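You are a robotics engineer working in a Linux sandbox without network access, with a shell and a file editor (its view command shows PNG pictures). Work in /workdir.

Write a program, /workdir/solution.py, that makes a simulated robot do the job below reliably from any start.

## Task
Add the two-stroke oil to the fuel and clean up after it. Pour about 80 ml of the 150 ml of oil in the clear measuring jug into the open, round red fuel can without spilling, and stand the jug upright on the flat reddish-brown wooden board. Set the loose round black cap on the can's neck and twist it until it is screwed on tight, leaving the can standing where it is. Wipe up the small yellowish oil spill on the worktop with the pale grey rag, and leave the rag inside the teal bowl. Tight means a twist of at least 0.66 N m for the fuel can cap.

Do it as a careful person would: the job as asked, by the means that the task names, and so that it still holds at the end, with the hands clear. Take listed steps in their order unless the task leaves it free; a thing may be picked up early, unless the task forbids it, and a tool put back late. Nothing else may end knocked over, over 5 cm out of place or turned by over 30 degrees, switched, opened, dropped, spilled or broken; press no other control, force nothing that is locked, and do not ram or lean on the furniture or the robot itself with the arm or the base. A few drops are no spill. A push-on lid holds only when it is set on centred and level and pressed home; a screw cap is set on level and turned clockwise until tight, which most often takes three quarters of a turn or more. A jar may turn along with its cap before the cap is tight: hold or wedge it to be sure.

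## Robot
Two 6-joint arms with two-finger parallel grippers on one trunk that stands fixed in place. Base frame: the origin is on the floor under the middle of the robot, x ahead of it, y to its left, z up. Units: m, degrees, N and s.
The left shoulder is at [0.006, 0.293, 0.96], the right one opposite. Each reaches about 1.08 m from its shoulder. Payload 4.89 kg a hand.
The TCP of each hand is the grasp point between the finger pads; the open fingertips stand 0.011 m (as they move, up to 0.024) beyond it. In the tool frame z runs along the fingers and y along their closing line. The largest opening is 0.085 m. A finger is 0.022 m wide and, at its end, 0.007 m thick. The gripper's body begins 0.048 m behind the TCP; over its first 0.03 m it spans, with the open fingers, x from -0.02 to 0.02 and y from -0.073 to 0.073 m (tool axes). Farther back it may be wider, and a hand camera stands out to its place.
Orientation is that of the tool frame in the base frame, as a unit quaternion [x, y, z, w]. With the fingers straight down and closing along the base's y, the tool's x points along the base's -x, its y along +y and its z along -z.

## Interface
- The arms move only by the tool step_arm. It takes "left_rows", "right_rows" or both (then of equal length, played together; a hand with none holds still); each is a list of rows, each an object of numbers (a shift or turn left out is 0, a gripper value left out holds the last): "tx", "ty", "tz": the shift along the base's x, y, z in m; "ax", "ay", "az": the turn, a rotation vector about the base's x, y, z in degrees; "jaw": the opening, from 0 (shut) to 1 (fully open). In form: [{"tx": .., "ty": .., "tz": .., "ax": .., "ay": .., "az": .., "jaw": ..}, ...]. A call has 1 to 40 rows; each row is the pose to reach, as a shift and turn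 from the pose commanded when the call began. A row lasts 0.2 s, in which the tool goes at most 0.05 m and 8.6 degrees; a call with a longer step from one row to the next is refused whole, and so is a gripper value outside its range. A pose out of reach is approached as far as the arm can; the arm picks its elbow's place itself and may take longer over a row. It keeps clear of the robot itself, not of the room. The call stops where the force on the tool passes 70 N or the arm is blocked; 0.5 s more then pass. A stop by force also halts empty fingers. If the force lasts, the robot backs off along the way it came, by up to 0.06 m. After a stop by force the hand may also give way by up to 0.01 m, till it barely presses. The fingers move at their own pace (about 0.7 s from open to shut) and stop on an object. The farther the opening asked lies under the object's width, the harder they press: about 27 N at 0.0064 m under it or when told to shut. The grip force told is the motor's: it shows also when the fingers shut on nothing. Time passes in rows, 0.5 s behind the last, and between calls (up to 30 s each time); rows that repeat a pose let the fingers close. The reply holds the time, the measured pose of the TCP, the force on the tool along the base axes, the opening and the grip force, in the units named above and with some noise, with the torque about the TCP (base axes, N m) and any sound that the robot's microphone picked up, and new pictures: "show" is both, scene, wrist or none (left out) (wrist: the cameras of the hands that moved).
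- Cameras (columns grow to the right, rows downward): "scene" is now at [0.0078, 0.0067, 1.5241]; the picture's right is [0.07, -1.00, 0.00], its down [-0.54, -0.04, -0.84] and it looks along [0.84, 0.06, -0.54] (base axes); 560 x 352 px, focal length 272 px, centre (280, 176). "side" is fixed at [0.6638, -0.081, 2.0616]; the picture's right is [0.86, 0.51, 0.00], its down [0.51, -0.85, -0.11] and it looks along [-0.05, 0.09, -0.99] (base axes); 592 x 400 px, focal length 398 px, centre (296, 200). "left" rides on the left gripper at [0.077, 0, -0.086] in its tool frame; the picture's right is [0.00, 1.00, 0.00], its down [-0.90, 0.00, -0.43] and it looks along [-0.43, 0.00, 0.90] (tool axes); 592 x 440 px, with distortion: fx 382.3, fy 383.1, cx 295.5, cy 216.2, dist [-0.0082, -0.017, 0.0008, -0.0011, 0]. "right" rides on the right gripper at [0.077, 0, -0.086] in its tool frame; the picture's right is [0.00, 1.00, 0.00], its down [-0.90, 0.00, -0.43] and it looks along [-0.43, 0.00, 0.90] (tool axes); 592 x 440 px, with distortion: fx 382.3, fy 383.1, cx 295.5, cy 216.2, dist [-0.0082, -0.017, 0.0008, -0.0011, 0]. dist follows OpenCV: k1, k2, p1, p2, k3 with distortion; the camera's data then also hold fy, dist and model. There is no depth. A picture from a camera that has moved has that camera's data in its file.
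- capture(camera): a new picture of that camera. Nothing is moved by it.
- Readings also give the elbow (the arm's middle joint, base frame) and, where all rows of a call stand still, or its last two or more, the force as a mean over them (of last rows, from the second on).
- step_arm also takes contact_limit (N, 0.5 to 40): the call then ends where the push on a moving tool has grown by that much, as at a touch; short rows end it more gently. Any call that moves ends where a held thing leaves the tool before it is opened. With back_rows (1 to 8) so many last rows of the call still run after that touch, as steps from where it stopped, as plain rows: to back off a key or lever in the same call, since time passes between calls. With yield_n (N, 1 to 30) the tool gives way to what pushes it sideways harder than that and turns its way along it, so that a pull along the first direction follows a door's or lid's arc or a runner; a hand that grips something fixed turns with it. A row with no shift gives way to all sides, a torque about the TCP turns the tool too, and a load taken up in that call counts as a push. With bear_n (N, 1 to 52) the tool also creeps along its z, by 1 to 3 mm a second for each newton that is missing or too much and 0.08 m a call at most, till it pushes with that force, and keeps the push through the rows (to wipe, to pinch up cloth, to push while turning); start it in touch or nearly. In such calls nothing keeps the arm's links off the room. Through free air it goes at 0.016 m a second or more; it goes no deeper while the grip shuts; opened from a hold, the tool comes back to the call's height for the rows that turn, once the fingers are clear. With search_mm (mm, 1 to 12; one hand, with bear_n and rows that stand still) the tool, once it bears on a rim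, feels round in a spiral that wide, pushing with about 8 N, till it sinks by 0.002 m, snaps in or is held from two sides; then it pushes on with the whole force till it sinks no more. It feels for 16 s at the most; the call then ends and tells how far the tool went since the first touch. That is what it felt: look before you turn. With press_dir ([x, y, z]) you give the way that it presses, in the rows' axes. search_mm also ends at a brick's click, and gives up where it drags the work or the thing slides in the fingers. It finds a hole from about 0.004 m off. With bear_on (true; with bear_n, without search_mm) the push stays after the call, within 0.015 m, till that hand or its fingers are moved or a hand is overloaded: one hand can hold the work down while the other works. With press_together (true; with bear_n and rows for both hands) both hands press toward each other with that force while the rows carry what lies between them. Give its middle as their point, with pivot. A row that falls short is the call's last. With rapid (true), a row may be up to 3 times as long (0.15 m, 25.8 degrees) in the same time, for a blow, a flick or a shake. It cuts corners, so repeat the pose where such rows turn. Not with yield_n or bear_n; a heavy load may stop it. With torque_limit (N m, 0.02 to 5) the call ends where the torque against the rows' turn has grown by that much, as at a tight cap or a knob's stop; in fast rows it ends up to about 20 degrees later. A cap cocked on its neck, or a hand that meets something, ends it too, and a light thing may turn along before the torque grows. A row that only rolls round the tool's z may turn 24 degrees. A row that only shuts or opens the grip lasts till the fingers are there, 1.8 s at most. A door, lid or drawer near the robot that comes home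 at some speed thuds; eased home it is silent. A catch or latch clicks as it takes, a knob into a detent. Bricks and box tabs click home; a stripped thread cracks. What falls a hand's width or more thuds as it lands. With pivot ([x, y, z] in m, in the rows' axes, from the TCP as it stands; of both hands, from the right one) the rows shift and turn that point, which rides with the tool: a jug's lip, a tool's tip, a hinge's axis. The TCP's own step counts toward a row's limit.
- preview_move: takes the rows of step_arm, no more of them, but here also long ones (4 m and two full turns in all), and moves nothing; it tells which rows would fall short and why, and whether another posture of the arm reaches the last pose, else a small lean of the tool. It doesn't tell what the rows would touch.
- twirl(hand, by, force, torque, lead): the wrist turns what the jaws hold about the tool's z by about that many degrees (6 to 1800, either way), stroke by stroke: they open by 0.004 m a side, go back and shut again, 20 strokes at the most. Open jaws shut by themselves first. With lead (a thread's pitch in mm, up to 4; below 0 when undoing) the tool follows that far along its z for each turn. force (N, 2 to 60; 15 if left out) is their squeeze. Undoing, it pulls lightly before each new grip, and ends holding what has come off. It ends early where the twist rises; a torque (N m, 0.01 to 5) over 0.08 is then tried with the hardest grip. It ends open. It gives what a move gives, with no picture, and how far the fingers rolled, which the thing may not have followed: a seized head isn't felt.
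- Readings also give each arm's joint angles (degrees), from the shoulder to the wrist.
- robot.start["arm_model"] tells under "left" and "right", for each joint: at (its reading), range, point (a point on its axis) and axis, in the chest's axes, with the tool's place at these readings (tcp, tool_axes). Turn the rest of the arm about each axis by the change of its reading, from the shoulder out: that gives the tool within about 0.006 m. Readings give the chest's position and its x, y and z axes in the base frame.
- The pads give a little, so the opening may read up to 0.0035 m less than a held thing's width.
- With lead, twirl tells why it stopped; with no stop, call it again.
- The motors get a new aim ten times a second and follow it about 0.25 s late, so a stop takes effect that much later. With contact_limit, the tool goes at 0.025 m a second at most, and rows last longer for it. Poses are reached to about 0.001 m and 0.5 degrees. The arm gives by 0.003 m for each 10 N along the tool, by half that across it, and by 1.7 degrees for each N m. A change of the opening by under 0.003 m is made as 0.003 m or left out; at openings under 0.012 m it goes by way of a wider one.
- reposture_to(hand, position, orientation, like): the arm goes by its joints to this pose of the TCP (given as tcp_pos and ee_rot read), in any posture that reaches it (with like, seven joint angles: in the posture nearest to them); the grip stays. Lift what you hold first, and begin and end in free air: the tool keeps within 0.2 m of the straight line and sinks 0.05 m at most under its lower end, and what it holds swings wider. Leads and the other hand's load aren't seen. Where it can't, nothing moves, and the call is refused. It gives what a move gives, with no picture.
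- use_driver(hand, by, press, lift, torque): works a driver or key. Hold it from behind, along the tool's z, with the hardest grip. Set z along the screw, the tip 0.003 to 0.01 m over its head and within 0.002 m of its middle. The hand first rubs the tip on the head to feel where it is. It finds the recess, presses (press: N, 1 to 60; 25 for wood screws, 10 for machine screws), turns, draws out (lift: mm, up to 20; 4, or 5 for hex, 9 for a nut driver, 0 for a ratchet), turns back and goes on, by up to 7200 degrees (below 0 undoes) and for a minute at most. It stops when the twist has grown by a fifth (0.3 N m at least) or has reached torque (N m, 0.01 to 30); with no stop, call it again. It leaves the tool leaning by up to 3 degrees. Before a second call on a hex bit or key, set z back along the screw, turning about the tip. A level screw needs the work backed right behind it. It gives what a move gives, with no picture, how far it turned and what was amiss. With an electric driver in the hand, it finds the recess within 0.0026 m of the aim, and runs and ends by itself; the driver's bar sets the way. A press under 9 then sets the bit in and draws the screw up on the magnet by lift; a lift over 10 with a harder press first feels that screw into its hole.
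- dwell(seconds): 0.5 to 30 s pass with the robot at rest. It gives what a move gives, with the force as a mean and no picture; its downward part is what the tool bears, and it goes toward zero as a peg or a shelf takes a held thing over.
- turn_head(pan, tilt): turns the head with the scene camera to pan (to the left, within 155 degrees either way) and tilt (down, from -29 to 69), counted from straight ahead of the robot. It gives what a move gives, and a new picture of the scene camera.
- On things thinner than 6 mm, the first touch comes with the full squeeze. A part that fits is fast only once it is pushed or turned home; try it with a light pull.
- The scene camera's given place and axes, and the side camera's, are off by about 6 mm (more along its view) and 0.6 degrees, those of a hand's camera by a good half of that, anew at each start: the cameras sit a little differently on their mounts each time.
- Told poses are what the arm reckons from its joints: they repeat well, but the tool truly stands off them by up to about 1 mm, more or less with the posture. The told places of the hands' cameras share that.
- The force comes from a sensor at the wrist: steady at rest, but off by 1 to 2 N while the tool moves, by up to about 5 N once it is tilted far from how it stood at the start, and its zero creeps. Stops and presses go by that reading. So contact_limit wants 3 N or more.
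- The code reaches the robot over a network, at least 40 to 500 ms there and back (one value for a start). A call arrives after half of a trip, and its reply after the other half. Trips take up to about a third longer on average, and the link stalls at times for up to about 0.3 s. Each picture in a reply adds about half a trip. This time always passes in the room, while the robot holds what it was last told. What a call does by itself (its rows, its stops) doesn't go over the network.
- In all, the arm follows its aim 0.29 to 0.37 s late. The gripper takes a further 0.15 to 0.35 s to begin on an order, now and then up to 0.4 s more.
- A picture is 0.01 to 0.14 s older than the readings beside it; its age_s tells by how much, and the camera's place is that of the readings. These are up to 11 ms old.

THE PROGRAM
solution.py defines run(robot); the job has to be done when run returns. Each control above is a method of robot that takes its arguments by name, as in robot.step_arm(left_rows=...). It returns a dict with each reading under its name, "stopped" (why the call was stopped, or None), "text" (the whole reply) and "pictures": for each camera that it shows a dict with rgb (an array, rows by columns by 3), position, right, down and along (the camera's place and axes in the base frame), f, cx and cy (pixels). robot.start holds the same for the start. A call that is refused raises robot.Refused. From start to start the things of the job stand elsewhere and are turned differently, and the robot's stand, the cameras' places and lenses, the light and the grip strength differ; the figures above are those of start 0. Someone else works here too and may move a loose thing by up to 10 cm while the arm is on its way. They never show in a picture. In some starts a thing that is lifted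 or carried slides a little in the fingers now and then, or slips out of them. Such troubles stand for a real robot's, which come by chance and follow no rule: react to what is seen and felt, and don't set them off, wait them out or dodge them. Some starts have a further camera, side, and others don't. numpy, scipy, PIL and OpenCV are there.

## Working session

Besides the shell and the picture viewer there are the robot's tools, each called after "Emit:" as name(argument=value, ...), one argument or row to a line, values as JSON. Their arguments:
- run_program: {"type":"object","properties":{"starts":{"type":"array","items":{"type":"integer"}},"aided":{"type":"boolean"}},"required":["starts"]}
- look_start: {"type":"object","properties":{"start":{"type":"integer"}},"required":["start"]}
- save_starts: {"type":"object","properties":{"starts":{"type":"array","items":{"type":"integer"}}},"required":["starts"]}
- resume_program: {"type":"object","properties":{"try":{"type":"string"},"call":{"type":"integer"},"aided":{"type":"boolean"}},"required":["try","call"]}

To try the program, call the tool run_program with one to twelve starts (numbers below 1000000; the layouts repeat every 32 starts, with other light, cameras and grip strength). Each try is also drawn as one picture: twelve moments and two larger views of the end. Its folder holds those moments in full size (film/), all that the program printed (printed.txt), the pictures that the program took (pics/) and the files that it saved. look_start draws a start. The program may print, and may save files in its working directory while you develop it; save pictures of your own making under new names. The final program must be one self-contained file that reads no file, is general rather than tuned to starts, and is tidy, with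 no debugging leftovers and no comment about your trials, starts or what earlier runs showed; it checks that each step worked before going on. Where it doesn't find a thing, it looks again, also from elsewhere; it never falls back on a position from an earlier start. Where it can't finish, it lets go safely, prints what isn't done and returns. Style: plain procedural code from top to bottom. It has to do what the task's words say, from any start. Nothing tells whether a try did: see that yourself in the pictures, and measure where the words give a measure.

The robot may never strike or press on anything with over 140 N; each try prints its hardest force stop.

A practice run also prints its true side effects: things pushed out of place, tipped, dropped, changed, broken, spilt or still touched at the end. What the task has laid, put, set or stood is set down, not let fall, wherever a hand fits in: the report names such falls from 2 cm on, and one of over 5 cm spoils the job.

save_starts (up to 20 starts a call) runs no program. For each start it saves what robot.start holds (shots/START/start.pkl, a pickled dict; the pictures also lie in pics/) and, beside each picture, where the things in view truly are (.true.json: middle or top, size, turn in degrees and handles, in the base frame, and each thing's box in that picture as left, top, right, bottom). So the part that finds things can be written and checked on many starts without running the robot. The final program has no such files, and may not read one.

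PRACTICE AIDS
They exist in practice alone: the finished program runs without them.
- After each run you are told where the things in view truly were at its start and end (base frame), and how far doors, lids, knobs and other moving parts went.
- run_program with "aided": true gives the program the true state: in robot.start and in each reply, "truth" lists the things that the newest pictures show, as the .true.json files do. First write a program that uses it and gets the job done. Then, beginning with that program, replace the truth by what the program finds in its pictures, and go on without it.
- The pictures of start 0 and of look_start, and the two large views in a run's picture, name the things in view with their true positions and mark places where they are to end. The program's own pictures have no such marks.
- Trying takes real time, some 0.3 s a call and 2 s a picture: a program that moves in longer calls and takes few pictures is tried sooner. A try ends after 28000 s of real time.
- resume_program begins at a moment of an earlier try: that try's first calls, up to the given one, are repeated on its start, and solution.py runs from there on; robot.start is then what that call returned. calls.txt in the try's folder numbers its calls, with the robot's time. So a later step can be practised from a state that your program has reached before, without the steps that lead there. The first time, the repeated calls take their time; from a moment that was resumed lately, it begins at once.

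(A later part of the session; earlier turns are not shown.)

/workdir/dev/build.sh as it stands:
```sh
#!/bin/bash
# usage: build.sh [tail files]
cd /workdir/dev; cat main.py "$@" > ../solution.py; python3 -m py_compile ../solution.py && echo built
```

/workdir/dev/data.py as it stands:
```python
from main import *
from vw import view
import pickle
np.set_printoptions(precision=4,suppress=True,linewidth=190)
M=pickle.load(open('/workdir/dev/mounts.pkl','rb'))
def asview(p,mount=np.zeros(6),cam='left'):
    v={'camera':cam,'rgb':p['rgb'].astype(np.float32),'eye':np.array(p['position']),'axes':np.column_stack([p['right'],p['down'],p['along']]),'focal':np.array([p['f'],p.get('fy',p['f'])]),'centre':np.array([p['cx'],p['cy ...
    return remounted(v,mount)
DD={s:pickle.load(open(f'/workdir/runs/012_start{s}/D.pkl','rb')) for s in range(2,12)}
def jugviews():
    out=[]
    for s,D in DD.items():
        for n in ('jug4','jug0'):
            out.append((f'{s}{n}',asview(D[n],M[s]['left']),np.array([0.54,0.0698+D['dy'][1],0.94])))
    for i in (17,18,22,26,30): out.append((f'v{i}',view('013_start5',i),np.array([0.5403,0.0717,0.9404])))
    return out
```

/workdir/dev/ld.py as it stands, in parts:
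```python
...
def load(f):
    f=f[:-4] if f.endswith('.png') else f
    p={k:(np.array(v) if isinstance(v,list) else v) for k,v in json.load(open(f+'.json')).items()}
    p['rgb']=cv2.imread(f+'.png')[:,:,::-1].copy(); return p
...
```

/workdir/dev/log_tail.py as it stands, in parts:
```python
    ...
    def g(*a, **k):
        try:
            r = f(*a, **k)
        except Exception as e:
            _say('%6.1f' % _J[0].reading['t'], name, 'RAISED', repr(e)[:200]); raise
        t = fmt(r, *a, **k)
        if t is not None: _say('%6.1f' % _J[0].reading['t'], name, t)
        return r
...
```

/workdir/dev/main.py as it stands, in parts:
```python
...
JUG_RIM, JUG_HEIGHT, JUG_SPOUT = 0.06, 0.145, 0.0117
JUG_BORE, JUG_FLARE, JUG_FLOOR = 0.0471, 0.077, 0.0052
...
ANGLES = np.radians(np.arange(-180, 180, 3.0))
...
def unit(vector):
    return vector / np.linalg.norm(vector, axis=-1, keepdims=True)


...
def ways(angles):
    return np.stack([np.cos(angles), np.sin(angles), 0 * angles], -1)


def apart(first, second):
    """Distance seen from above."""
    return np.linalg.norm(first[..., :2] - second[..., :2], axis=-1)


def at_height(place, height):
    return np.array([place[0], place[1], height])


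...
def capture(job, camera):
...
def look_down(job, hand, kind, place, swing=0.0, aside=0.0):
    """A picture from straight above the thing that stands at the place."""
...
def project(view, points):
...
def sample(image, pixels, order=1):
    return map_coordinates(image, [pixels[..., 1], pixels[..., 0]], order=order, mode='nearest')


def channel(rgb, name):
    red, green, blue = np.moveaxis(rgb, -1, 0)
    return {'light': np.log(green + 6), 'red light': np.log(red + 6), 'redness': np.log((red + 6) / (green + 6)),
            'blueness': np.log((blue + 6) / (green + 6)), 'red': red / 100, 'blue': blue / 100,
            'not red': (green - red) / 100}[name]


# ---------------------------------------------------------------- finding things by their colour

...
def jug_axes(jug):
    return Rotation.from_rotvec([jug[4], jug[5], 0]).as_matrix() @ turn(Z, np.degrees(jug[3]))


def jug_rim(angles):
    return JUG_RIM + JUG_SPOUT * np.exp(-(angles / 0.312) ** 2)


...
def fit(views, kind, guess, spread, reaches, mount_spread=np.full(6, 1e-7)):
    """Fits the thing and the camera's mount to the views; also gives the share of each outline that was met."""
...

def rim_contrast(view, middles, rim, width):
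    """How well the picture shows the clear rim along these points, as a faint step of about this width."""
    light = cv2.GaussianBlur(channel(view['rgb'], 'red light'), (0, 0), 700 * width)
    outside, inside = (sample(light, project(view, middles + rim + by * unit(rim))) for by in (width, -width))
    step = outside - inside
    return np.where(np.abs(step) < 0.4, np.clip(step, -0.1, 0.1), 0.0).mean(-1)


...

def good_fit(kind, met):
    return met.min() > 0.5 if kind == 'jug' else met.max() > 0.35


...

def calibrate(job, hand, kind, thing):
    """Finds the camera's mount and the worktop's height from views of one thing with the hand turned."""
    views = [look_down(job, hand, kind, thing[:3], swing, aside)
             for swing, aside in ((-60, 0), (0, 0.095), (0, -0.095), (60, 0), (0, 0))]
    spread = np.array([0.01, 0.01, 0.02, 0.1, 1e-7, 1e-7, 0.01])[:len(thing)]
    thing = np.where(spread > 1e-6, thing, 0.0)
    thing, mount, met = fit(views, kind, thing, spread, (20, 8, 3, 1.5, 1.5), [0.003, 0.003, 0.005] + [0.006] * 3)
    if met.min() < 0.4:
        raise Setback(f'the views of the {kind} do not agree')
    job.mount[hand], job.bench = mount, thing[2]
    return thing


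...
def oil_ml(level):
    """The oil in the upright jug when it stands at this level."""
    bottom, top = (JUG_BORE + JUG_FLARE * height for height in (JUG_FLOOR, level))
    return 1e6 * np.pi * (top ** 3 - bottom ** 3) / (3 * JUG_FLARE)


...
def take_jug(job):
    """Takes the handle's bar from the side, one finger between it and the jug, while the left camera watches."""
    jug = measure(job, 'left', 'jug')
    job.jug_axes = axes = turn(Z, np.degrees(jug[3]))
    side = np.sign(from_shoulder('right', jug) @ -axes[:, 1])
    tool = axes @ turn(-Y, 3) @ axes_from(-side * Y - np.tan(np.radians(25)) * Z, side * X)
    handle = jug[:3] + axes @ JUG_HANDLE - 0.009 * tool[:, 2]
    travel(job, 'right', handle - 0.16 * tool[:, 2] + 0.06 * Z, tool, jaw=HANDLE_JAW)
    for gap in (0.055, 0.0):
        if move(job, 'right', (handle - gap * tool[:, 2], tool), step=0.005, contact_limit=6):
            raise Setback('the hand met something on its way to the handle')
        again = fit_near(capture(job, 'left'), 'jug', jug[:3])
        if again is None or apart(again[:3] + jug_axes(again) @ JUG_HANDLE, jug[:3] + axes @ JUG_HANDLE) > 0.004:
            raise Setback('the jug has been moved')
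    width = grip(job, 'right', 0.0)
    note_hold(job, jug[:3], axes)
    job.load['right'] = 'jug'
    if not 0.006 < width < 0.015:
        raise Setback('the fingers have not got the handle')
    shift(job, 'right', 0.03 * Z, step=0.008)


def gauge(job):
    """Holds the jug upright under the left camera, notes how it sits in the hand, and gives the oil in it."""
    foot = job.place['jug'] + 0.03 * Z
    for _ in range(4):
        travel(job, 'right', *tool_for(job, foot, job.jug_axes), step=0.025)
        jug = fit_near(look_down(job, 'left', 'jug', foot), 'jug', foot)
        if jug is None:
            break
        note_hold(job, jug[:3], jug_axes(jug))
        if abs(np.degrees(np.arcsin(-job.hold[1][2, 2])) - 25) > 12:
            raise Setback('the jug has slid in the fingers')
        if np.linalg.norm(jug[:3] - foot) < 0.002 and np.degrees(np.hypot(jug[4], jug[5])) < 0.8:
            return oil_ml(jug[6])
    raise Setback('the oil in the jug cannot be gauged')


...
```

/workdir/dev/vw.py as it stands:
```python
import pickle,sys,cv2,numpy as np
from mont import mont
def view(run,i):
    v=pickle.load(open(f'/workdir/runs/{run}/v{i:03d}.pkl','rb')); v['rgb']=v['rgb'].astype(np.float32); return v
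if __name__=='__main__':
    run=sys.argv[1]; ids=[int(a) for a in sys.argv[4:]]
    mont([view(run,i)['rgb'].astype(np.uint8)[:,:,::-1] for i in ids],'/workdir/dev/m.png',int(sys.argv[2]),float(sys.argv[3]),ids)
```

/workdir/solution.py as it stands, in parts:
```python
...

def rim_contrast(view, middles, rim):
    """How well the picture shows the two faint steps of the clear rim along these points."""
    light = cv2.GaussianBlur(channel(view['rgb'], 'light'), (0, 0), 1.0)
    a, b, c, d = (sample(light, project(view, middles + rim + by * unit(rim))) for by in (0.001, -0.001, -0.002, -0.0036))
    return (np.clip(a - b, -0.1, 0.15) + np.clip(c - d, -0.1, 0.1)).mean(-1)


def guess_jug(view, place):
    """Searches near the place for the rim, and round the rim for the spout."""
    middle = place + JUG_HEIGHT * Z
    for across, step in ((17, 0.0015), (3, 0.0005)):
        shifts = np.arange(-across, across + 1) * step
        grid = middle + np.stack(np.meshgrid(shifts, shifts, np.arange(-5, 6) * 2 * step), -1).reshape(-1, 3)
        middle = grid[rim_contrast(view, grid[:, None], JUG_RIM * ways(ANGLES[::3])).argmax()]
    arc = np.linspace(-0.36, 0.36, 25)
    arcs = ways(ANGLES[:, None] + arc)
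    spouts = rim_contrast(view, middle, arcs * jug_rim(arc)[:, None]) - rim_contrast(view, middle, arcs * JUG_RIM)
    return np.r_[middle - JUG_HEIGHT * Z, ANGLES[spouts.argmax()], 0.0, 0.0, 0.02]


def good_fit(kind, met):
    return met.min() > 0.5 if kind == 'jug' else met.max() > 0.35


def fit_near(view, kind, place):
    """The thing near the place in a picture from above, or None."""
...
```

```bash
cd /workdir/dev; python3 - <<'E'
s=open('main.py').read()
old=s[s.index("def rim_contrast"):s.index("def good_fit")]
new='''def rim_contrast(view, middles, rim):
    """How well the picture shows the clear rim along these points: a faint but sharp step to the outside."""
    light = cv2.GaussianBlur(channel(view['rgb'], 'red light'), (0, 0), 0.7)
    pixels = project(view, middles + rim)
    outward = unit(project(view, middles.mean(0) + 1.01 * rim) - project(view, middles.mean(0) + rim))
    narrow, wide = (sample(light, pixels + by * outward) - sample(light, pixels - by * outward) for by in (1.5, 6.0))
    return np.where(np.abs(wide) < 0.5, np.clip(narrow - wide / 4, -0.08, 0.08), 0.0).mean(-1)


def guess_jug(view, place, heading):
    """Searches near the place for the rim and, unless its heading is known, round the rim for the spout."""
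    middle = place + JUG_HEIGHT * Z
    for across, step in ((24, 0.001), (3, 0.0003)):
        shifts = np.arange(-across, across + 1) * step
        grid = middle + np.stack(np.meshgrid(shifts, shifts, np.arange(-5, 6) * 2.5 * step), -1).reshape(-1, 1, 3)
        middle = grid[rim_contrast(view, grid, JUG_RIM * ways(ANGLES[::2])).argmax(), 0]
    if heading is None:
        arc = np.linspace(-0.36, 0.36, 25)
        arcs = ways(ANGLES[:, None] + arc)
        spout, plain = (rim_contrast(view, middle[None], arcs * radii) for radii in (jug_rim(arc)[:, None], JUG_RIM))
        heading = ANGLES[(spout - plain).argmax()]
    return np.r_[middle - JUG_HEIGHT * Z, heading, 0.0, 0.0, 0.02]


'''
s=s.replace(old,new); open('main.py','w').write(s)
E
cat > t9.py <<'E'
from data import *
import time,sys
rng=np.random.default_rng(0)
V=jugviews()
for n in ('top1','top2'):
    d=pickle.load(open(f'../runs/006_start0/{n}.pkl','rb')); v=asview(d['pic']); 
    V.append((n,v,v['eye']-0.33*Z))
for name,v,pl in V:
    for k in range(1 if 'jug' in name else 3):
        p=pl+np.r_[rng.uniform(-.018,.018,2),rng.uniform(-.008,.008)]
        t=time.time(); g=guess_jug(v,p,None); t=time.time()-t
        m=g[:3]+JUG_HEIGHT*Z
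        sh=np.arange(-24,25)*.001; grid=p+JUG_HEIGHT*Z+np.stack(np.meshgrid(sh,sh,np.arange(-5,6)*.0025),-1).reshape(-1,1,3)
        sc=rim_contrast(v,grid,JUG_RIM*ways(ANGLES[::2])); far=(apart(grid[:,0],m)>.004)|(abs(grid[:,0,2]-m[2])>.008)
        j=fit([v],'jug',g,[0.01, 0.01, 1e-7, 1e-7, 0.1, 0.1, 0.01], (1.5,))[0]
        j,_,met=fit([v],'jug',j,[0.01, 0.01, 0.01, 0.1, 0.1, 0.1, 0.01], (3, 1.5, 1.5))
        print('%-7s'%name,((g[:3]-pl)*1e3).round(1),'c %.3f second %.3f'%(sc.max(),sc[far].max()),'->',((j[:3]-pl)*1e3).round(1),np.degrees(j[3:6]).round(1),'%.1f'%oil_ml(j[6]),met.round(2),'%.2fs'%t)
E
python3 t9.py
```

```text
2jug4   [-0.8 -1.6  0.2] c 0.054 second 0.030 -> [-0.5 -2.2 -0.3] [90.  -0.3 -0.2] 136.1 [[0.99 0.48]] 0.44s
2jug0   [-0.4 -1.3  0.1] c 0.049 second 0.021 -> [-0.8 -1.6 -0.2] [90.  -0.   0.1] 150.4 [[1. 1.]] 0.27s
3jug4   [-1.2  1.   1.4] c 0.046 second 0.026 -> [-1.3  0.9  0.5] [89.8  0.  -0. ] 146.3 [[0.98 1.  ]] 0.26s
3jug0   [-1.   0.8  1.3] c 0.038 second 0.028 -> [-1.4  0.7  0.5] [89.9  0.   0.1] 146.2 [[0.96 1.  ]] 0.31s
4jug4   [0.2 1.2 0.4] c 0.053 second 0.021 -> [-0.   1.  -0.4] [90. -0.  0.] 148.0 [[0.99 1.  ]] 0.27s
4jug0   [0.  1.4 0.7] c 0.053 second 0.019 -> [-0.3  0.9 -0.2] [90.  -0.1  0.1] 148.3 [[0.98 1.  ]] 0.27s
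5jug4   [0.5 1.6 1.7] c 0.053 second 0.029 -> [0.5 1.8 1.4] [90.2  0.  -0. ] 150.1 [[1. 1.]] 0.41s
5jug0   [0.8 1.8 1.6] c 0.055 second 0.029 -> [0.4 1.6 1.4] [90.2 -0.   0.1] 150.5 [[1. 1.]] 0.28s
6jug4   [1.6 0.1 1.2] c 0.048 second 0.018 -> [ 1.5 -0.3  0.5] [90.2 -0.  -0. ] 149.9 [[1. 1.]] 0.29s
6jug0   [ 1.6 -0.   0.7] c 0.049 second 0.028 -> [ 1.4 -0.4  0.1] [90.4 -0.1  0. ] 150.0 [[0.98 1.  ]] 0.44s
7jug4   [-0.2  1.7  0.9] c 0.055 second 0.027 -> [-0.5  1.6 -0.1] [90.1  0.   0. ] 150.7 [[0.98 1.  ]] 0.29s
7jug0   [-0.3  1.9  0.2] c 0.059 second 0.026 -> [-0.6  1.6 -0.2] [90.  -0.1  0.2] 151.0 [[1. 1.]] 0.27s
8jug4   [0.2 1.7 0.2] c 0.053 second 0.016 -> [-0.   1.8 -0.5] [90.2  0.   0. ] 150.9 [[1. 1.]] 0.39s
8jug0   [0.3 2.2 0.4] c 0.046 second 0.024 -> [-0.2  2.1 -0.6] [90.3  0.1  0.2] 150.9 [[1. 1.]] 0.28s
9jug4   [0.7 0.2 0. ] c 0.054 second 0.028 -> [ 0.5  0.1 -0.4] [89.8  0.   0. ] 150.7 [[0.99 1.  ]] 0.27s
9jug0   [0.7 0.2 1. ] c 0.051 second 0.024 -> [-4.6 -2.5  0.4] [90.4 -1.2  2.5] 249.6 [[0.98 0.57]] 0.40s
10jug4  [-0.3  0.7  1.3] c 0.051 second 0.021 -> [-0.4  0.6  0.3] [90. -0.  0.] 150.4 [[0.99 1.  ]] 0.28s
10jug0  [-0.1  0.6  1.2] c 0.059 second 0.030 -> [-0.1  0.3  0.3] [90.1 -0.1 -0.1] 150.6 [[1. 1.]] 0.29s
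11jug4  [ 0.8 -0.2  1. ] c 0.036 second 0.019 -> [ 0.4 -0.5  0.1] [90.1 -0.   0.1] 145.4 [[0.99 1.  ]] 0.32s
11jug0  [ 0.7 -0.4  0.3] c 0.050 second 0.020 -> [ 0.3 -0.6 -0.2] [90.2  0.   0.2] 145.1 [[1. 1.]] 0.27s
v17     [-0.1  0.4  1. ] c 0.050 second 0.024 -> [-0.1  0.2  0. ] [90.  0. -0.] 149.7 [[0.98 1.  ]] 0.26s
v17     [-0.1  0.5  1. ] c 0.045 second 0.030 -> [-0.1  0.2  0. ] [90.  0. -0.] 149.7 [[0.98 1.  ]] 0.34s
v17     [-0.1  0.5  1.1] c 0.044 second 0.021 -> [-0.1  0.2  0. ] [90.  0. -0.] 149.7 [[0.98 1.  ]] 0.29s
v18     [0.1 0.6 0.3] c 0.026 second 0.016 -> [-0.2  0.4  0.2] [90.   0.1 -0. ] 148.8 [[0.81 1.  ]] 0.27s
v18     [ 0.2  0.7 -0. ] c 0.030 second 0.022 -> [-0.2  0.4  0.2] [90.   0.1 -0. ] 149.0 [[0.81 1.  ]] 0.33s
v18     [0.3 0.3 0.4] c 0.034 second 0.017 -> [-0.2  0.4  0.2] [90.   0.1 -0. ] 148.9 [[0.82 1.  ]] 0.27s
v22     [-0.1 -0.4  1.6] c 0.030 second 0.021 -> [0.1 0.  0.4] [90.1  0.1 -0. ] 148.3 [[0.82 1.  ]] 0.28s
v22     [-1.7  0.4 -3.9] c 0.027 second 0.021 -> [ 0.5 -0.2 -4. ] [85.  -0.3 -0.7] 170.2 [[0.72 0.53]] 0.32s
v22     [0.2 0.  0.9] c 0.028 second 0.020 -> [0.1 0.  0.3] [90.1  0.1 -0. ] 148.3 [[0.82 1.  ]] 0.28s
v26     [-1.1  1.  -5.3] c 0.026 second 0.024 -> [-1.2  2.  -3.8] [87.2  0.6  0.1] 106.8 [[0.72 0.74]] 0.28s
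v26     [-1.   0.8 -5.3] c 0.026 second 0.025 -> [-1.1  2.  -3.9] [82.9  0.7  0.1] 109.9 [[0.7  0.71]] 0.29s
v26     [-1.2  1.  -5.2] c 0.025 second 0.019 -> [-1.2  2.1 -3.8] [85.5  0.7  0.1] 105.3 [[0.71 0.73]] 0.28s
v30     [ 0.7  0.3 -0.3] c 0.030 second 0.017 -> [0.3 0.1 0.1] [90.3  0.1 -0. ] 148.6 [[0.78 1.  ]] 0.38s
v30     [ 0.6  0.3 -0. ] c 0.030 second 0.026 -> [0.3 0.1 0.1] [90.3  0.1 -0. ] 148.7 [[0.78 1.  ]] 0.28s
v30     [  2.6  -0.1 -15.5] c 0.027 second 0.027 -> [ -0.5   1.1 -15.3] [-117.4    0.8    1.6] 115.5 [[0.55 0.83]] 0.26s
top1    [ 2.4 -1.1  0.1] c 0.038 second 0.017 -> [ 1.1  0.3 -0.6] [89.6  0.7  0.5] 147.7 [[0.85 1.  ]] 0.40s
top1    [ 2.5 -0.9  0.1] c 0.034 second 0.024 -> [ 1.1  0.3 -0.6] [89.6  0.7  0.5] 147.7 [[0.85 1.  ]] 0.27s
top1    [ 2.6 -1.1 -0.2] c 0.034 second 0.024 -> [ 1.1  0.3 -0.6] [89.6  0.7  0.5] 147.7 [[0.84 1.  ]] 0.27s
top2    [ 2.  -1.8 -0.6] c 0.039 second 0.016 -> [ 0.5 -0.7 -0.9] [89.8  0.6  0.6] 90.0 [[0.81 1.  ]] 0.38s
top2    [ 2.1 -2.  -0.2] c 0.033 second 0.019 -> [ 0.5 -0.7 -0.9] [89.8  0.6  0.6] 90.1 [[0.81 1.  ]] 0.28s
top2    [ 2.1 -1.8 -0.8] c 0.037 second 0.016 -> [ 0.5 -0.7 -0.9] [89.8  0.6  0.6] 90.1 [[0.82 1.  ]] 0.27s
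```

```bash
cd /workdir/dev; python3 - <<'E'
from data import *
O=np.arange(-.005,.0031,.0005); R={}
print(O*1e3)
V=jugviews()
for n in ('top1','top2'):
    d=pickle.load(open(f'../runs/006_start0/{n}.pkl','rb')); v=asview(d['pic']); 
    V.append((n,v,v['eye']-0.33*Z))
ims=[]
for name,v,pl in V:
    if 'jug0' in name or name in('4jug4','6jug4','7jug4','8jug4','9jug4'): continue
    g=np.r_[pl,np.pi/2,0,0,0.0255] if name[0]=='v' else guess_jug(v,pl,np.pi/2); g[6]=0.0255 if name!='top2' else .018
    j,_,met=fit([v],'jug',g,[0.01, 0.01, 0.01, 0.1, 0.1, 0.1, 0.01], (3, 1.5, 1.5))
    r=v['rgb']
    ch={'logR':np.log(r[...,0]+6),'chroma':np.log(np.maximum(r[...,0]-r[...,2],0)+10),'c2':np.log(np.maximum(r[...,0]-.6*r[...,2],0)+10)}
    pts=j[:3]+(JUG_HEIGHT*Z+(jug_rim(ANGLES)[None,:,None]+O[:,None,None])*ways(ANGLES)[None])@jug_axes(j).T
    px=project(v,pts)
    for k,(n,im) in enumerate(ch.items()):
        p=sample(im,px,3); p=p-p[O>.0014].mean(0)
        R.setdefault(n,[]).append('%-7s'%name+' '.join('%3d'%round(100*x) for x in np.median(p,1))+'  | sd %.1f %.1f'%tuple(148*np.median(abs(p-np.median(p,1)[:,None]),1)[[2,8]]))
    if name in('3jug4','v22','v30','top2','11jug4','v17'):
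        c=ch['chroma']; ims.append(np.clip((c-np.median(c))*300+150,0,255).astype(np.uint8)[60:400,130:470])
for n in R: print(n); print('\n'.join(R[n]))
cv2.imwrite('m.png',cv2.resize(np.vstack([np.hstack(ims[:3]),np.hstack(ims[3:])]),None,fx=1.4,fy=1.4))
E
```

```text
[-5.  -4.5 -4.  -3.5 -3.  -2.5 -2.  -1.5 -1.  -0.5 -0.   0.5  1.   1.5  2.   2.5  3. ]
logR
2jug4  -16 -16 -16 -16 -14 -11  -9 -10 -12 -14  -6   0   0   0   0   0   0  | sd 9.1 3.8
3jug4  -19 -18 -18 -17 -15 -11  -9 -10 -11 -10  -6  -1   0   0   0   0   0  | sd 4.7 3.2
5jug4  -15 -15 -15 -14 -13 -10  -9 -10 -10 -13  -5   1   0   0   0   0   0  | sd 9.7 4.0
10jug4 -16 -16 -16 -15 -14 -10  -8 -11 -10 -15  -6   1   0   0   0   0   0  | sd 8.3 3.3
11jug4 -15 -15 -14 -13 -12  -8  -8  -9 -11 -10  -6  -1   0   0   0   0   0  | sd 9.7 3.0
v17    -16 -16 -15 -14 -13 -10  -8 -10  -9 -13  -6   0   0   0   0   0   0  | sd 4.8 4.0
v18    -10 -10  -9  -9  -9  -6  -1  -6  -8 -10  -5   0  -1   0   0   0   0  | sd 8.1 5.2
v22     -9  -9  -9  -8  -8  -4  -2  -6  -7 -10  -4   0  -1   0   0   0   0  | sd 9.0 5.1
v26     -9  -9  -8  -8  -8  -6   0  -5  -7 -10  -4   0   0   0   0   0   0  | sd 8.1 5.3
v30    -10  -9 -10  -9  -8  -6  -2  -6  -7 -10  -4   0   0   0   0   0   0  | sd 7.9 6.2
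top1    -8  -7  -6  -6  -6  -5  -2  -5  -8  -9  -4   0   0   0   0   0   0  | sd 15.8 5.6
top2    -8  -8  -7  -7  -7  -4  -1  -5  -7  -9  -4   0   0   0   0   0   0  | sd 16.4 6.2
chroma
2jug4  -20 -20 -19 -20 -20 -21 -21 -21 -19 -16  -8  -2   0   0   0   0   0  | sd 11.4 6.8
3jug4  -16 -16 -17 -16 -17 -18 -17 -16 -15 -12  -6  -2   0   0   0   0   0  | sd 7.7 4.9
5jug4  -17 -17 -17 -17 -18 -18 -18 -18 -17 -14  -8  -2   0   0   0   0   0  | sd 5.7 4.4
10jug4 -16 -15 -16 -16 -16 -15 -16 -15 -15 -13  -7  -2   0   0   0   0   0  | sd 3.9 3.7
11jug4 -18 -19 -19 -20 -19 -20 -19 -20 -18 -15  -8  -3   0   0   0   0   0  | sd 8.4 6.2
v17    -15 -15 -15 -16 -16 -18 -18 -18 -17 -14  -7  -2   0   0   0   0   0  | sd 7.8 5.3
v18    -14 -14 -15 -15 -16 -16 -16 -17 -17 -13  -7  -2   0   0   0   0   0  | sd 11.4 8.0
v22    -15 -15 -15 -16 -16 -17 -18 -18 -18 -14  -7  -2   0   0   0   0   0  | sd 8.9 7.3
v26    -16 -15 -15 -15 -16 -17 -18 -18 -17 -14  -7  -1   0   0   0   0   0  | sd 9.6 7.8
v30    -16 -14 -16 -16 -16 -18 -18 -18 -18 -14  -7  -1   0   0   0   0   0  | sd 9.4 7.5
top1   -14 -15 -15 -15 -16 -17 -18 -17 -17 -14  -7  -2   0   0   0   0   0  | sd 7.9 5.7
top2   -15 -15 -15 -16 -17 -17 -17 -17 -17 -13  -7  -2   0   0   0   0   0  | sd 7.1 5.2
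c2
2jug4  -18 -18 -18 -17 -17 -15 -13 -14 -14 -14  -7  -1   0   0   0   0   0  | sd 4.4 2.0
3jug4  -17 -16 -16 -16 -15 -13 -12 -12 -12 -11  -6  -1   0   0   0   0   0  | sd 3.9 2.6
5jug4  -16 -16 -16 -16 -15 -13 -12 -13 -13 -14  -7   0   0   0   0   0   0  | sd 5.6 2.9
10jug4 -18 -17 -16 -16 -16 -13 -11 -14 -12 -14  -6   0   0   0   0   0   0  | sd 4.8 2.3
11jug4 -17 -17 -17 -16 -15 -13 -12 -13 -13 -11  -7  -2   0   0   0   0   0  | sd 4.2 2.6
v17    -15 -15 -15 -14 -14 -12 -11 -13 -12 -13  -6  -1   0   0   0   0   0  | sd 3.5 3.5
v18    -14 -13 -13 -13 -13 -11 -10 -11 -12 -11  -6  -1  -1   0   0   0   0  | sd 4.0 5.9
v22    -13 -13 -13 -13 -12 -11 -10 -12 -12 -12  -5   0   0   0   0   0   0  | sd 5.5 4.5
v26    -13 -14 -13 -13 -13 -11  -9 -12 -11 -12  -5   0   0   0   0   0   0  | sd 4.1 4.2
v30    -13 -13 -13 -13 -13 -11  -9 -12 -12 -12  -5   0   0   0   0   0   0  | sd 5.2 4.7
top1   -12 -12 -11 -11 -11 -11 -10 -11 -11 -10  -6  -1   0   0   0   0   0  | sd 6.8 2.9
top2   -12 -12 -12 -11 -11 -11 -10 -11 -12 -11  -5  -1   0   0   0   0   0  | sd 7.5 3.1
```

View /workdir/dev/m.png

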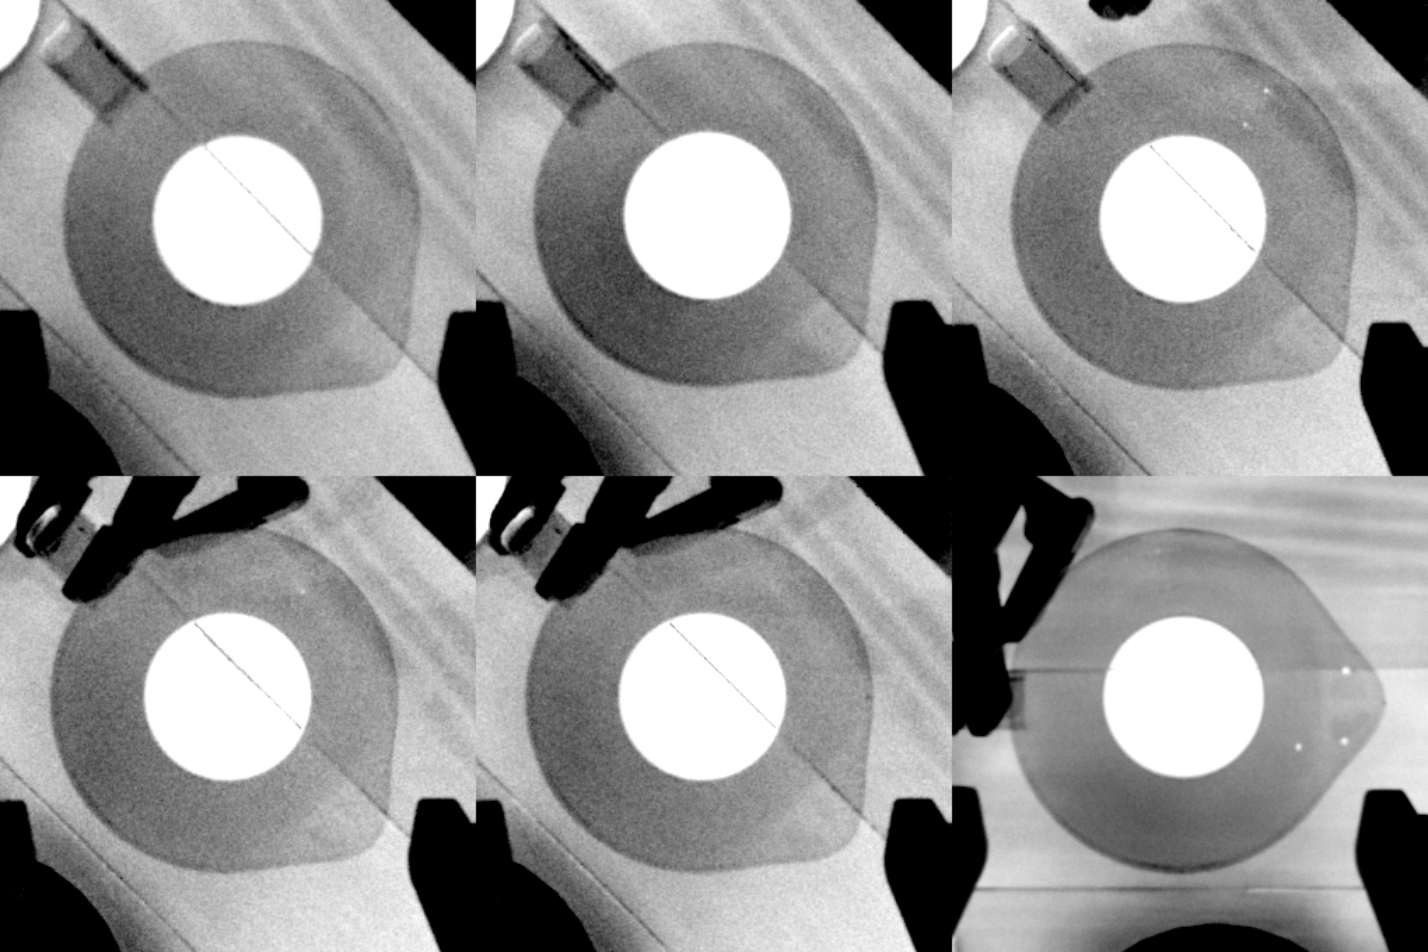

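```bash
cd /workdir/dev; python3 - <<'E'
s=open('main.py').read()
old=s[s.index("def channel"):s.index("# ---------------------------------------------------------------- finding things")]
new='''def channel(rgb, name):
    red, green, blue = np.moveaxis(rgb, -1, 0)
    return {'light': np.log(green + 6), 'redness': np.log((red + 6) / (green + 6)),
            'blueness': np.log((blue + 6) / (green + 6)), 'warmth': np.log(np.maximum(red - blue, 0) + 10),
            'red': red / 100, 'blue': blue / 100, 'not red': (green - red) / 100}[name]


'''
s=s.replace(old,new)
s=s.replace("'red light')","'warmth')")
old=s[s.index("def rim_contrast"):s.index("def calibrate")]
new='''def contrast(view, name, middles, arc):
    """How clearly the channel rises outward across the arc, laid round each of the middles."""
    image = cv2.GaussianBlur(channel(view['rgb'], name), (0, 0), 1.0)
    outside, inside = (sample(image, project(view, middles + arc + by * unit(arc))) for by in (0.0015, -0.0015))
    return np.clip(outside - inside, -0.15, 0.15).mean(-1)


def find_ring(view, name, middle, radius):
    """The middle of the clearest level ring of this radius near the given middle."""
    for across, step in ((18, 0.0015), (3, 0.0005)):
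        shifts = np.arange(-across, across + 1) * step
        grid = middle + np.stack(np.meshgrid(shifts, shifts, np.arange(-4, 5) * 2.5 * step), -1).reshape(-1, 3)
        middle = grid[contrast(view, name, grid[:, None], radius * ways(ANGLES[::2])).argmax()]
    return middle


def guess_jug(view, place, heading):
    """Searches near the place for the rim and the oil and, unless its heading is known, for the spout."""
    level = 0.02
    top = find_ring(view, 'warmth', place + JUG_HEIGHT * Z, JUG_RIM)
    oil = find_ring(view, 'blue', top + (level - JUG_HEIGHT) * Z, JUG_BORE + JUG_FLARE * level)
    up = unit(at_height(top - oil, JUG_HEIGHT - level))
    if heading is None:
        arc = np.linspace(-0.36, 0.36, 25)
        arcs = ways(ANGLES[:, None] + arc)
        spout, plain = (contrast(view, 'warmth', top, arcs * radii) for radii in (jug_rim(arc)[:, None], JUG_RIM))
        heading = ANGLES[(spout - plain).argmax()]
    return np.r_[top - JUG_HEIGHT * up, heading, -up[1], up[0], level]


def fit_near(view, kind, place, heading=None):
    """The thing near the place in a picture from above, or None."""
    if kind == 'jug':
        guess = guess_jug(view, place, heading)
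        thing, _, met = fit([view], kind, guess, [0.01, 0.01, 0.01, 0.1, 0.1, 0.1, 0.01], (8, 4, 2, 2))
        return thing if (met > [0.55, 0.8]).all() else None
    if kind == 'can':
        thing, _, met = fit([view], kind, place, [0.02, 0.02, 0.003], (20, 8, 3, 2))
    else:
        fits = [fit([view], kind, np.r_[place, phase], [0.02, 0.02, 0.003, 0.2], (25, 8, 3, 2)) for phase in (0, 0.26)]
        thing, _, met = max(fits, key=lambda result: result[2].min())
    return thing if met.max() > 0.35 else None


'''
s=s.replace(old,new); open('main.py','w').write(s)
E
cat > t9.py <<'E'
from data import *
import time,sys
rng=np.random.default_rng(0)
V=jugviews()
for n in ('top1','top2'):
    d=pickle.load(open(f'../runs/006_start0/{n}.pkl','rb')); v=asview(d['pic']); 
    V.append((n,v,v['eye']-0.33*Z))
for name,v,pl in V:
    for k in range(1 if 'jug' in name else 3):
        p=pl+np.r_[rng.uniform(-.022,.022,2),rng.uniform(-.01,.01)]
        t=time.time(); g=guess_jug(v,p,None)
        m=g[:3]+JUG_HEIGHT*jug_axes(g)[:,2]
        sh=np.arange(-18,19)*.0015; grid=p+JUG_HEIGHT*Z+np.stack(np.meshgrid(sh,sh,np.arange(-4,5)*.00375),-1).reshape(-1,1,3)
        j,_,met=fit([v],'jug',g,[0.01, 0.01, 0.01, 0.1, 0.1, 0.1, 0.01], (8,4,2,2)); t=time.time()-t
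        sc=contrast(v,'warmth',grid,JUG_RIM*ways(ANGLES[::2])); far=(apart(grid[:,0],m)>.006)|(abs(grid[:,0,2]-m[2])>.012)
        print('%-7s'%name,((g[:3]-pl)*1e3).round(1),np.degrees(g[3]).round(),'c %.3f second %.3f'%(sc.max(),sc[far].max()),'->',((j[:3]-pl)*1e3).round(1),np.degrees(j[3:6]).round(1),'%.1f'%oil_ml(j[6]),met.round(2),'%.2fs'%t)
E
python3 t9.py
```

```text
2jug4   [-2.2 -3.9  0.8] 90.0 c 0.116 second 0.050 -> [-0.8 -1.7 -0.9] [89.8 -0.  -0.1] 152.4 [[0.97 1.  ]] 0.51s
2jug0   [-1.9 -3.5  0.8] 90.0 c 0.124 second 0.059 -> [-0.8 -1.6 -0.8] [90.1 -0.1  0. ] 153.3 [[0.95 1.  ]] 0.44s
3jug4   [-1.9 -1.2  2.1] 90.0 c 0.112 second 0.059 -> [-1.3  0.9  0. ] [90.2  0.  -0.1] 148.2 [[0.89 1.  ]] 0.45s
3jug0   [-3.1 -0.8  1.3] 90.0 c 0.109 second 0.050 -> [-1.3  0.7 -0.4] [89.5  0.  -0.1] 150.4 [[0.88 1.  ]] 0.44s
4jug4   [-0.9 -1.4  0.9] 90.0 c 0.113 second 0.054 -> [ 0.   0.9 -0.9] [89.9 -0.  -0.1] 150.7 [[0.99 1.  ]] 0.43s
4jug0   [-1.5 -1.4  0.9] 90.0 c 0.118 second 0.058 -> [-0.3  0.9 -0.7] [89.9 -0.1  0. ] 150.5 [[0.99 1.  ]] 0.41s
5jug4   [ 0.7 -0.8  1.8] 90.0 c 0.119 second 0.052 -> [0.5 1.8 1.1] [89.8  0.  -0. ] 151.3 [[0.94 1.  ]] 0.42s
5jug0   [-1.3 -0.3  3. ] 90.0 c 0.117 second 0.053 -> [0.4 1.6 1.1] [89.9 -0.   0.1] 152.0 [[0.96 1.  ]] 0.38s
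6jug4   [ 0.5 -2.4 -0. ] 90.0 c 0.116 second 0.058 -> [ 1.5 -0.3  0.2] [90.2 -0.1 -0. ] 150.8 [[1. 1.]] 0.40s
6jug0   [ 0.5 -2.7  0.5] 90.0 c 0.118 second 0.060 -> [ 1.4 -0.4 -0.3] [90.4 -0.1 -0. ] 151.7 [[1. 1.]] 0.40s
7jug4   [-1.9 -0.7  1.5] 90.0 c 0.119 second 0.054 -> [-0.5  1.6 -0.6] [90.  0. -0.] 152.9 [[0.99 1.  ]] 0.39s
7jug0   [-2.  -0.8  1.2] 90.0 c 0.123 second 0.054 -> [-0.6  1.6 -0.6] [90.1 -0.1  0.1] 152.8 [[0.98 1.  ]] 0.40s
8jug4   [-1.4 -0.2 -0. ] 90.0 c 0.115 second 0.057 -> [-0.   1.8 -0.9] [89.9 -0.  -0. ] 152.4 [[0.99 1.  ]] 0.41s
8jug0   [ 0.2 -0.2  0.2] 90.0 c 0.118 second 0.052 -> [-0.1  2.1 -0.8] [90.   0.   0.2] 151.7 [[0.99 1.  ]] 0.38s
9jug4   [ 0.1 -2.   1.6] 90.0 c 0.112 second 0.053 -> [ 0.5  0.1 -0.8] [89.8 -0.  -0. ] 152.7 [[0.98 1.  ]] 0.41s
9jug0   [ 0.6 -2.4  1.2] 90.0 c 0.119 second 0.055 -> [ 0.6  0.  -0.2] [89.7 -0.   0.1] 151.6 [[0.93 1.  ]] 0.40s
10jug4  [-1.5 -1.1  0.8] 90.0 c 0.116 second 0.055 -> [-0.4  0.6 -0. ] [89.8 -0.  -0. ] 152.0 [[1. 1.]] 0.40s
10jug0  [ 0.  -1.8  1.2] 90.0 c 0.112 second 0.052 -> [-0.1  0.3  0. ] [90.  -0.1 -0.1] 151.7 [[1. 1.]] 0.37s
11jug4  [-1.5 -2.8  1.6] 90.0 c 0.123 second 0.060 -> [ 0.5 -0.5 -0.4] [90.6 -0.1 -0.1] 148.0 [[0.92 1.  ]] 0.43s
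11jug0  [-0.  -3.3  1.1] 90.0 c 0.117 second 0.056 -> [ 0.4 -0.6 -0.7] [89.9 -0.  -0. ] 147.6 [[0.92 1.  ]] 0.37s
v17     [-1.2 -2.2 -0.7] 90.0 c 0.117 second 0.047 -> [-0.2  0.2 -0.4] [89.7  0.  -0. ] 151.6 [[0.98 1.  ]] 0.38s
v17     [-0.4 -2.3 -0.3] 90.0 c 0.117 second 0.054 -> [-0.2  0.2 -0.4] [89.7  0.  -0. ] 151.6 [[0.98 1.  ]] 0.38s
v17     [-1.4 -1.9  1.1] 90.0 c 0.114 second 0.051 -> [-0.2  0.2 -0.4] [89.7  0.  -0. ] 151.6 [[0.98 1.  ]] 0.37s
v18     [-0.4 -2.2  1.1] -120.0 c 0.066 second 0.061 -> [-0.2  0.2 -0.3] [-121.6   -0.1   -0. ] 151.5 [[0.76 1.  ]] 0.40s
v18     [-1.3 -1.9  1.3] -120.0 c 0.071 second 0.054 -> [-0.2  0.2 -0.3] [-121.7   -0.1    0. ] 151.4 [[0.76 1.  ]] 0.39s
v18     [-0.9 -2.1  1.2] -120.0 c 0.069 second 0.066 -> [-0.2  0.2 -0.3] [-121.7   -0.1    0. ] 151.3 [[0.74 1.  ]] 0.39s
v22     [-1.5 -2.2  0.2] -117.0 c 0.071 second 0.068 -> [ 0.1 -0.1 -0.2] [-116.2   -0.1   -0. ] 151.4 [[0.73 1.  ]] 0.40s
v22     [-1.4 -2.1  0.8] -123.0 c 0.070 second 0.066 -> [ 0.1 -0.1 -0.3] [-122.2   -0.1   -0. ] 151.5 [[0.76 1.  ]] 0.44s
v22     [-1.5 -2.1  0.5] -117.0 c 0.072 second 0.066 -> [ 0.1 -0.1 -0.2] [-116.1   -0.1   -0. ] 151.4 [[0.73 1.  ]] 0.40s
v26     [-0.6 -2.3  0.9] -123.0 c 0.067 second 0.061 -> [ 0.2  0.1 -0.3] [-122.3   -0.     0. ] 152.1 [[0.73 1.  ]] 0.42s
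v26     [-1.5 -1.7  0.3] -102.0 c 0.068 second 0.041 -> [ 0.2  0.  -0.4] [-102.2   -0.1    0. ] 151.9 [[0.68 1.  ]] 0.45s
v26     [-1.2 -2.2  0.4] -99.0 c 0.068 second 0.064 -> [ 0.2  0.  -0.4] [-99.4  -0.1  -0. ] 151.8 [[0.69 1.  ]] 0.43s
v30     [-0.5 -2.1  0.3] -117.0 c 0.074 second 0.064 -> [ 0.3  0.  -0.3] [-115.6   -0.1   -0.1] 151.0 [[0.72 1.  ]] 0.43s
v30     [-0.4 -2.3  0.9] -117.0 c 0.074 second 0.041 -> [ 0.3  0.  -0.4] [-120.1   -0.2   -0. ] 151.2 [[0.79 1.  ]] 0.46s
v30     [-0.2 -2.3  0.4] -117.0 c 0.077 second 0.041 -> [ 0.3 -0.  -0.5] [-120.7   -0.2   -0. ] 151.7 [[0.72 1.  ]] 0.41s
top1    [ 0.5 -2.3 -0.1] -132.0 c 0.082 second 0.050 -> [ 1.1  0.2 -1. ] [-133.6    0.5    0.5] 149.9 [[0.67 1.  ]] 0.42s
top1    [ 1.7 -2.6 -0.2] -132.0 c 0.085 second 0.047 -> [ 1.1  0.2 -1.1] [-133.2    0.5    0.5] 150.3 [[0.67 1.  ]] 0.48s
top1    [-0.1 -2.1 -0.9] -132.0 c 0.084 second 0.040 -> [ 1.1  0.2 -1.1] [-133.     0.6    0.5] 150.3 [[0.68 1.  ]] 0.57s
top2    [ 0.8 -3.3 -1.4] 90.0 c 0.072 second 0.055 -> [ 0.6 -0.7 -1.4] [89.5  0.6  0.5] 92.7 [[0.86 1.  ]] 0.44s
top2    [ 0.8 -3.3 -1.1] 90.0 c 0.083 second 0.046 -> [ 0.6 -0.7 -1.4] [89.5  0.6  0.5] 92.7 [[0.86 1.  ]] 0.46s
top2    [-0.7 -2.8 -0.6] -132.0 c 0.078 second 0.054 -> [ 0.5 -0.8 -1.4] [-130.     0.5    0.5] 92.3 [[0.66 1.  ]] 0.47s
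```

```bash
cd /workdir/dev; python3 - <<'E'
s=open('main.py').read()
old=s[s.index("def contrast"):s.index("def find_ring")]
new='''def contrast(view, name, middles, arc):
    """How clearly the channel rises outward across the arc, laid round each of the middles."""
    image = cv2.GaussianBlur(channel(view['rgb'], name), (0, 0), 1.0)
    outside, inside = (sample(image, project(view, middles + arc + by * unit(arc))) for by in (0.0015, -0.0015))
    if name == 'warmth':                # the clear rim is a faint step, and shows only in front of the wood
        on_wood = np.minimum(outside, inside) > np.median(image) - 0.5
        return (np.clip(outside - inside, -0.05, 0.15) * on_wood).mean(-1)
    return np.clip(outside - inside, -0.5, 0.5).mean(-1)


'''
s=s.replace(old,new); open('main.py','w').write(s)
E
python3 t9.py
```

```text
2jug4   [-1.6 -1.6  0.8] 90.0 c 0.117 second 0.056 -> [-0.8 -1.7 -0.9] [90.1 -0.  -0.1] 152.3 [[0.96 1.  ]] 0.51s
2jug0   [-0.9 -1.2  0.8] 90.0 c 0.124 second 0.067 -> [-0.8 -1.6 -0.9] [90.2 -0.1 -0. ] 153.7 [[0.96 1.  ]] 0.46s
3jug4   [-1.3  0.5  2.1] 90.0 c 0.112 second 0.059 -> [-1.3  0.8  0. ] [90.2  0.  -0.1] 148.4 [[0.89 1.  ]] 0.44s
3jug0   [-1.4  0.3  1.3] 90.0 c 0.109 second 0.052 -> [-1.3  0.7 -0.4] [89.5  0.  -0. ] 150.3 [[0.84 1.  ]] 0.41s
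4jug4   [-0.4  0.9  0.8] 90.0 c 0.113 second 0.054 -> [ 0.   0.9 -0.9] [89.8 -0.  -0.1] 150.8 [[0.99 1.  ]] 0.38s
4jug0   [-0.9  0.9  0.8] 90.0 c 0.118 second 0.059 -> [-0.3  0.9 -0.7] [89.9 -0.1  0. ] 150.5 [[0.99 1.  ]] 0.37s
5jug4   [0.1 0.9 1.8] 90.0 c 0.121 second 0.052 -> [0.5 1.8 1.1] [89.8  0.  -0. ] 151.3 [[0.95 1.  ]] 0.39s
5jug0   [0.5 0.8 2.9] 90.0 c 0.117 second 0.053 -> [0.4 1.6 1.1] [89.9 -0.1  0.1] 152.0 [[0.96 1.  ]] 0.37s
6jug4   [ 1.  -0.7  1.2] 90.0 c 0.117 second 0.059 -> [ 1.5 -0.3  0.2] [90.1 -0.1 -0. ] 150.9 [[1. 1.]] 0.38s
6jug0   [ 0.5 -1.   0.5] 90.0 c 0.118 second 0.060 -> [ 1.4 -0.4 -0.3] [90.4 -0.1 -0. ] 151.7 [[1. 1.]] 0.35s
7jug4   [-1.3  1.   0.2] 90.0 c 0.121 second 0.049 -> [-0.5  1.6 -0.6] [89.9  0.  -0. ] 152.9 [[0.99 1.  ]] 0.36s
7jug0   [-0.3  0.4  1.2] 90.0 c 0.123 second 0.054 -> [-0.6  1.6 -0.6] [90.1 -0.1  0.1] 152.8 [[0.98 1.  ]] 0.36s
8jug4   [-0.2  1.6 -0.1] 90.0 c 0.115 second 0.057 -> [-0.   1.8 -0.9] [89.9 -0.  -0. ] 152.4 [[0.99 1.  ]] 0.39s
8jug0   [-0.3  2.1  0.2] 90.0 c 0.118 second 0.052 -> [-0.2  2.1 -0.8] [90.   0.   0.2] 151.8 [[0.99 1.  ]] 0.36s
9jug4   [0.1 0.4 1.6] 90.0 c 0.112 second 0.053 -> [ 0.5  0.1 -0.8] [89.8 -0.  -0. ] 152.7 [[0.98 1.  ]] 0.40s
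9jug0   [ 0.6 -0.1  1.2] 90.0 c 0.119 second 0.055 -> [ 0.6  0.1 -0.2] [89.7 -0.   0.1] 151.6 [[0.93 1.  ]] 0.39s
10jug4  [-0.3  0.6  0.7] 90.0 c 0.116 second 0.055 -> [-0.4  0.6 -0.1] [89.8 -0.  -0. ] 152.0 [[1. 1.]] 0.35s
10jug0  [-0.5 -0.   1.2] 90.0 c 0.112 second 0.052 -> [-0.1  0.3  0. ] [90.  -0.1 -0.1] 151.6 [[1. 1.]] 0.34s
11jug4  [-0.4 -0.5  1.5] 90.0 c 0.123 second 0.060 -> [ 0.5 -0.5 -0.4] [90.4 -0.1 -0.1] 148.3 [[0.92 1.  ]] 0.42s
11jug0  [-0.  -0.9  1. ] 90.0 c 0.117 second 0.058 -> [ 0.4 -0.6 -0.7] [90. -0. -0.] 147.7 [[0.91 1.  ]] 0.38s
v17     [-0.  -0.4 -0.7] 90.0 c 0.117 second 0.051 -> [-0.2  0.2 -0.4] [89.8  0.  -0. ] 151.8 [[0.96 1.  ]] 0.36s
v17     [ 0.2 -0.5 -0.3] 90.0 c 0.117 second 0.055 -> [-0.2  0.2 -0.4] [89.8  0.  -0. ] 151.7 [[0.97 1.  ]] 0.38s
v17     [-0.2 -0.1  1.1] 90.0 c 0.114 second 0.051 -> [-0.2  0.2 -0.4] [89.7  0.  -0. ] 151.6 [[0.98 1.  ]] 0.36s
v18     [-0.4 -0.6 -0.2] 90.0 c 0.090 second 0.055 -> [-0.2  0.2 -0.6] [89.7 -0.1 -0.1] 153.1 [[0.82 1.  ]] 0.38s
v18     [-0.1 -0.7  0. ] 90.0 c 0.092 second 0.051 -> [-0.2  0.2 -0.6] [89.7 -0.1 -0.1] 153.0 [[0.82 1.  ]] 0.38s
v18     [-0.3 -0.5 -0.1] 90.0 c 0.092 second 0.053 -> [-0.2  0.2 -0.6] [89.7 -0.1 -0.1] 153.1 [[0.82 1.  ]] 0.38s
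v22     [ 0.3 -0.4  0.2] 90.0 c 0.096 second 0.060 -> [ 0.1 -0.  -0.4] [90.5 -0.  -0. ] 152.1 [[0.8 1. ]] 0.42s
v22     [-0.2 -0.4  0.7] 90.0 c 0.095 second 0.059 -> [ 0.1 -0.  -0.4] [90.5 -0.  -0. ] 152.1 [[0.8 1. ]] 0.42s
v22     [ 0.2 -0.3  0.5] 90.0 c 0.098 second 0.052 -> [ 0.1 -0.  -0.4] [90.4 -0.  -0. ] 152.1 [[0.8 1. ]] 0.39s
v26     [ 0.  -0.7 -0.4] 90.0 c 0.092 second 0.060 -> [ 0.2  0.  -0.5] [89.9 -0.1 -0. ] 152.5 [[0.82 1.  ]] 0.41s
v26     [ 0.3 -0.7  0.3] 90.0 c 0.094 second 0.043 -> [ 0.2  0.  -0.5] [89.9 -0.1 -0. ] 152.5 [[0.82 1.  ]] 0.43s
v26     [-0.1 -0.5  0.4] 90.0 c 0.093 second 0.062 -> [ 0.2  0.  -0.6] [89.9 -0.1 -0. ] 152.7 [[0.82 1.  ]] 0.41s
v30     [ 0.  -0.4  0.3] 90.0 c 0.097 second 0.056 -> [ 0.3  0.  -0.6] [90.3 -0.1 -0. ] 152.2 [[0.84 1.  ]] 0.39s
v30     [ 0.2 -0.5  0.9] 90.0 c 0.099 second 0.046 -> [ 0.3  0.  -0.6] [90.2 -0.1 -0. ] 152.2 [[0.84 1.  ]] 0.38s
v30     [ 0.3 -0.5  0.3] 90.0 c 0.100 second 0.048 -> [ 0.3  0.  -0.6] [90.2 -0.1 -0. ] 152.2 [[0.84 1.  ]] 0.36s
top1    [ 1.6 -0.5 -0.1] 90.0 c 0.098 second 0.052 -> [ 1.1  0.2 -1.1] [89.6  0.6  0.4] 150.2 [[0.86 1.  ]] 0.36s
top1    [ 1.1 -0.3 -0.2] 90.0 c 0.102 second 0.053 -> [ 1.1  0.2 -1.1] [89.6  0.7  0.4] 150.2 [[0.86 1.  ]] 0.35s
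top1    [ 1.1 -0.4 -0.9] 90.0 c 0.101 second 0.046 -> [ 1.1  0.2 -1.1] [89.6  0.7  0.4] 150.2 [[0.86 1.  ]] 0.38s
top2    [ 0.8 -1.5 -1.4] 90.0 c 0.089 second 0.053 -> [ 0.6 -0.7 -1.4] [89.6  0.6  0.5] 92.7 [[0.86 1.  ]] 0.35s
top2    [ 0.2 -1.  -1.2] 90.0 c 0.100 second 0.050 -> [ 0.6 -0.7 -1.4] [89.6  0.6  0.5] 92.7 [[0.86 1.  ]] 0.36s
top2    [-0.1 -1.1 -0.7] 90.0 c 0.096 second 0.053 -> [ 0.6 -0.7 -1.4] [89.6  0.6  0.5] 92.7 [[0.86 1.  ]] 0.35s
```

```bash
cd /workdir/dev; python3 - <<'E'
s=open('main.py').read()
s=s.replace("again = fit_near(capture(job, 'left'), 'jug', jug[:3])","again = fit_near(capture(job, 'left'), 'jug', jug[:3], jug[3])")
s=s.replace("jug = fit_near(look_down(job, 'left', 'jug', foot), 'jug', foot)","jug = fit_near(look_down(job, 'left', 'jug', foot), 'jug', foot, np.arctan2(*job.jug_axes[1::-1, 0]))")
open('main.py','w').write(s)
E
./build.sh log_tail.py
```

```text
built
```

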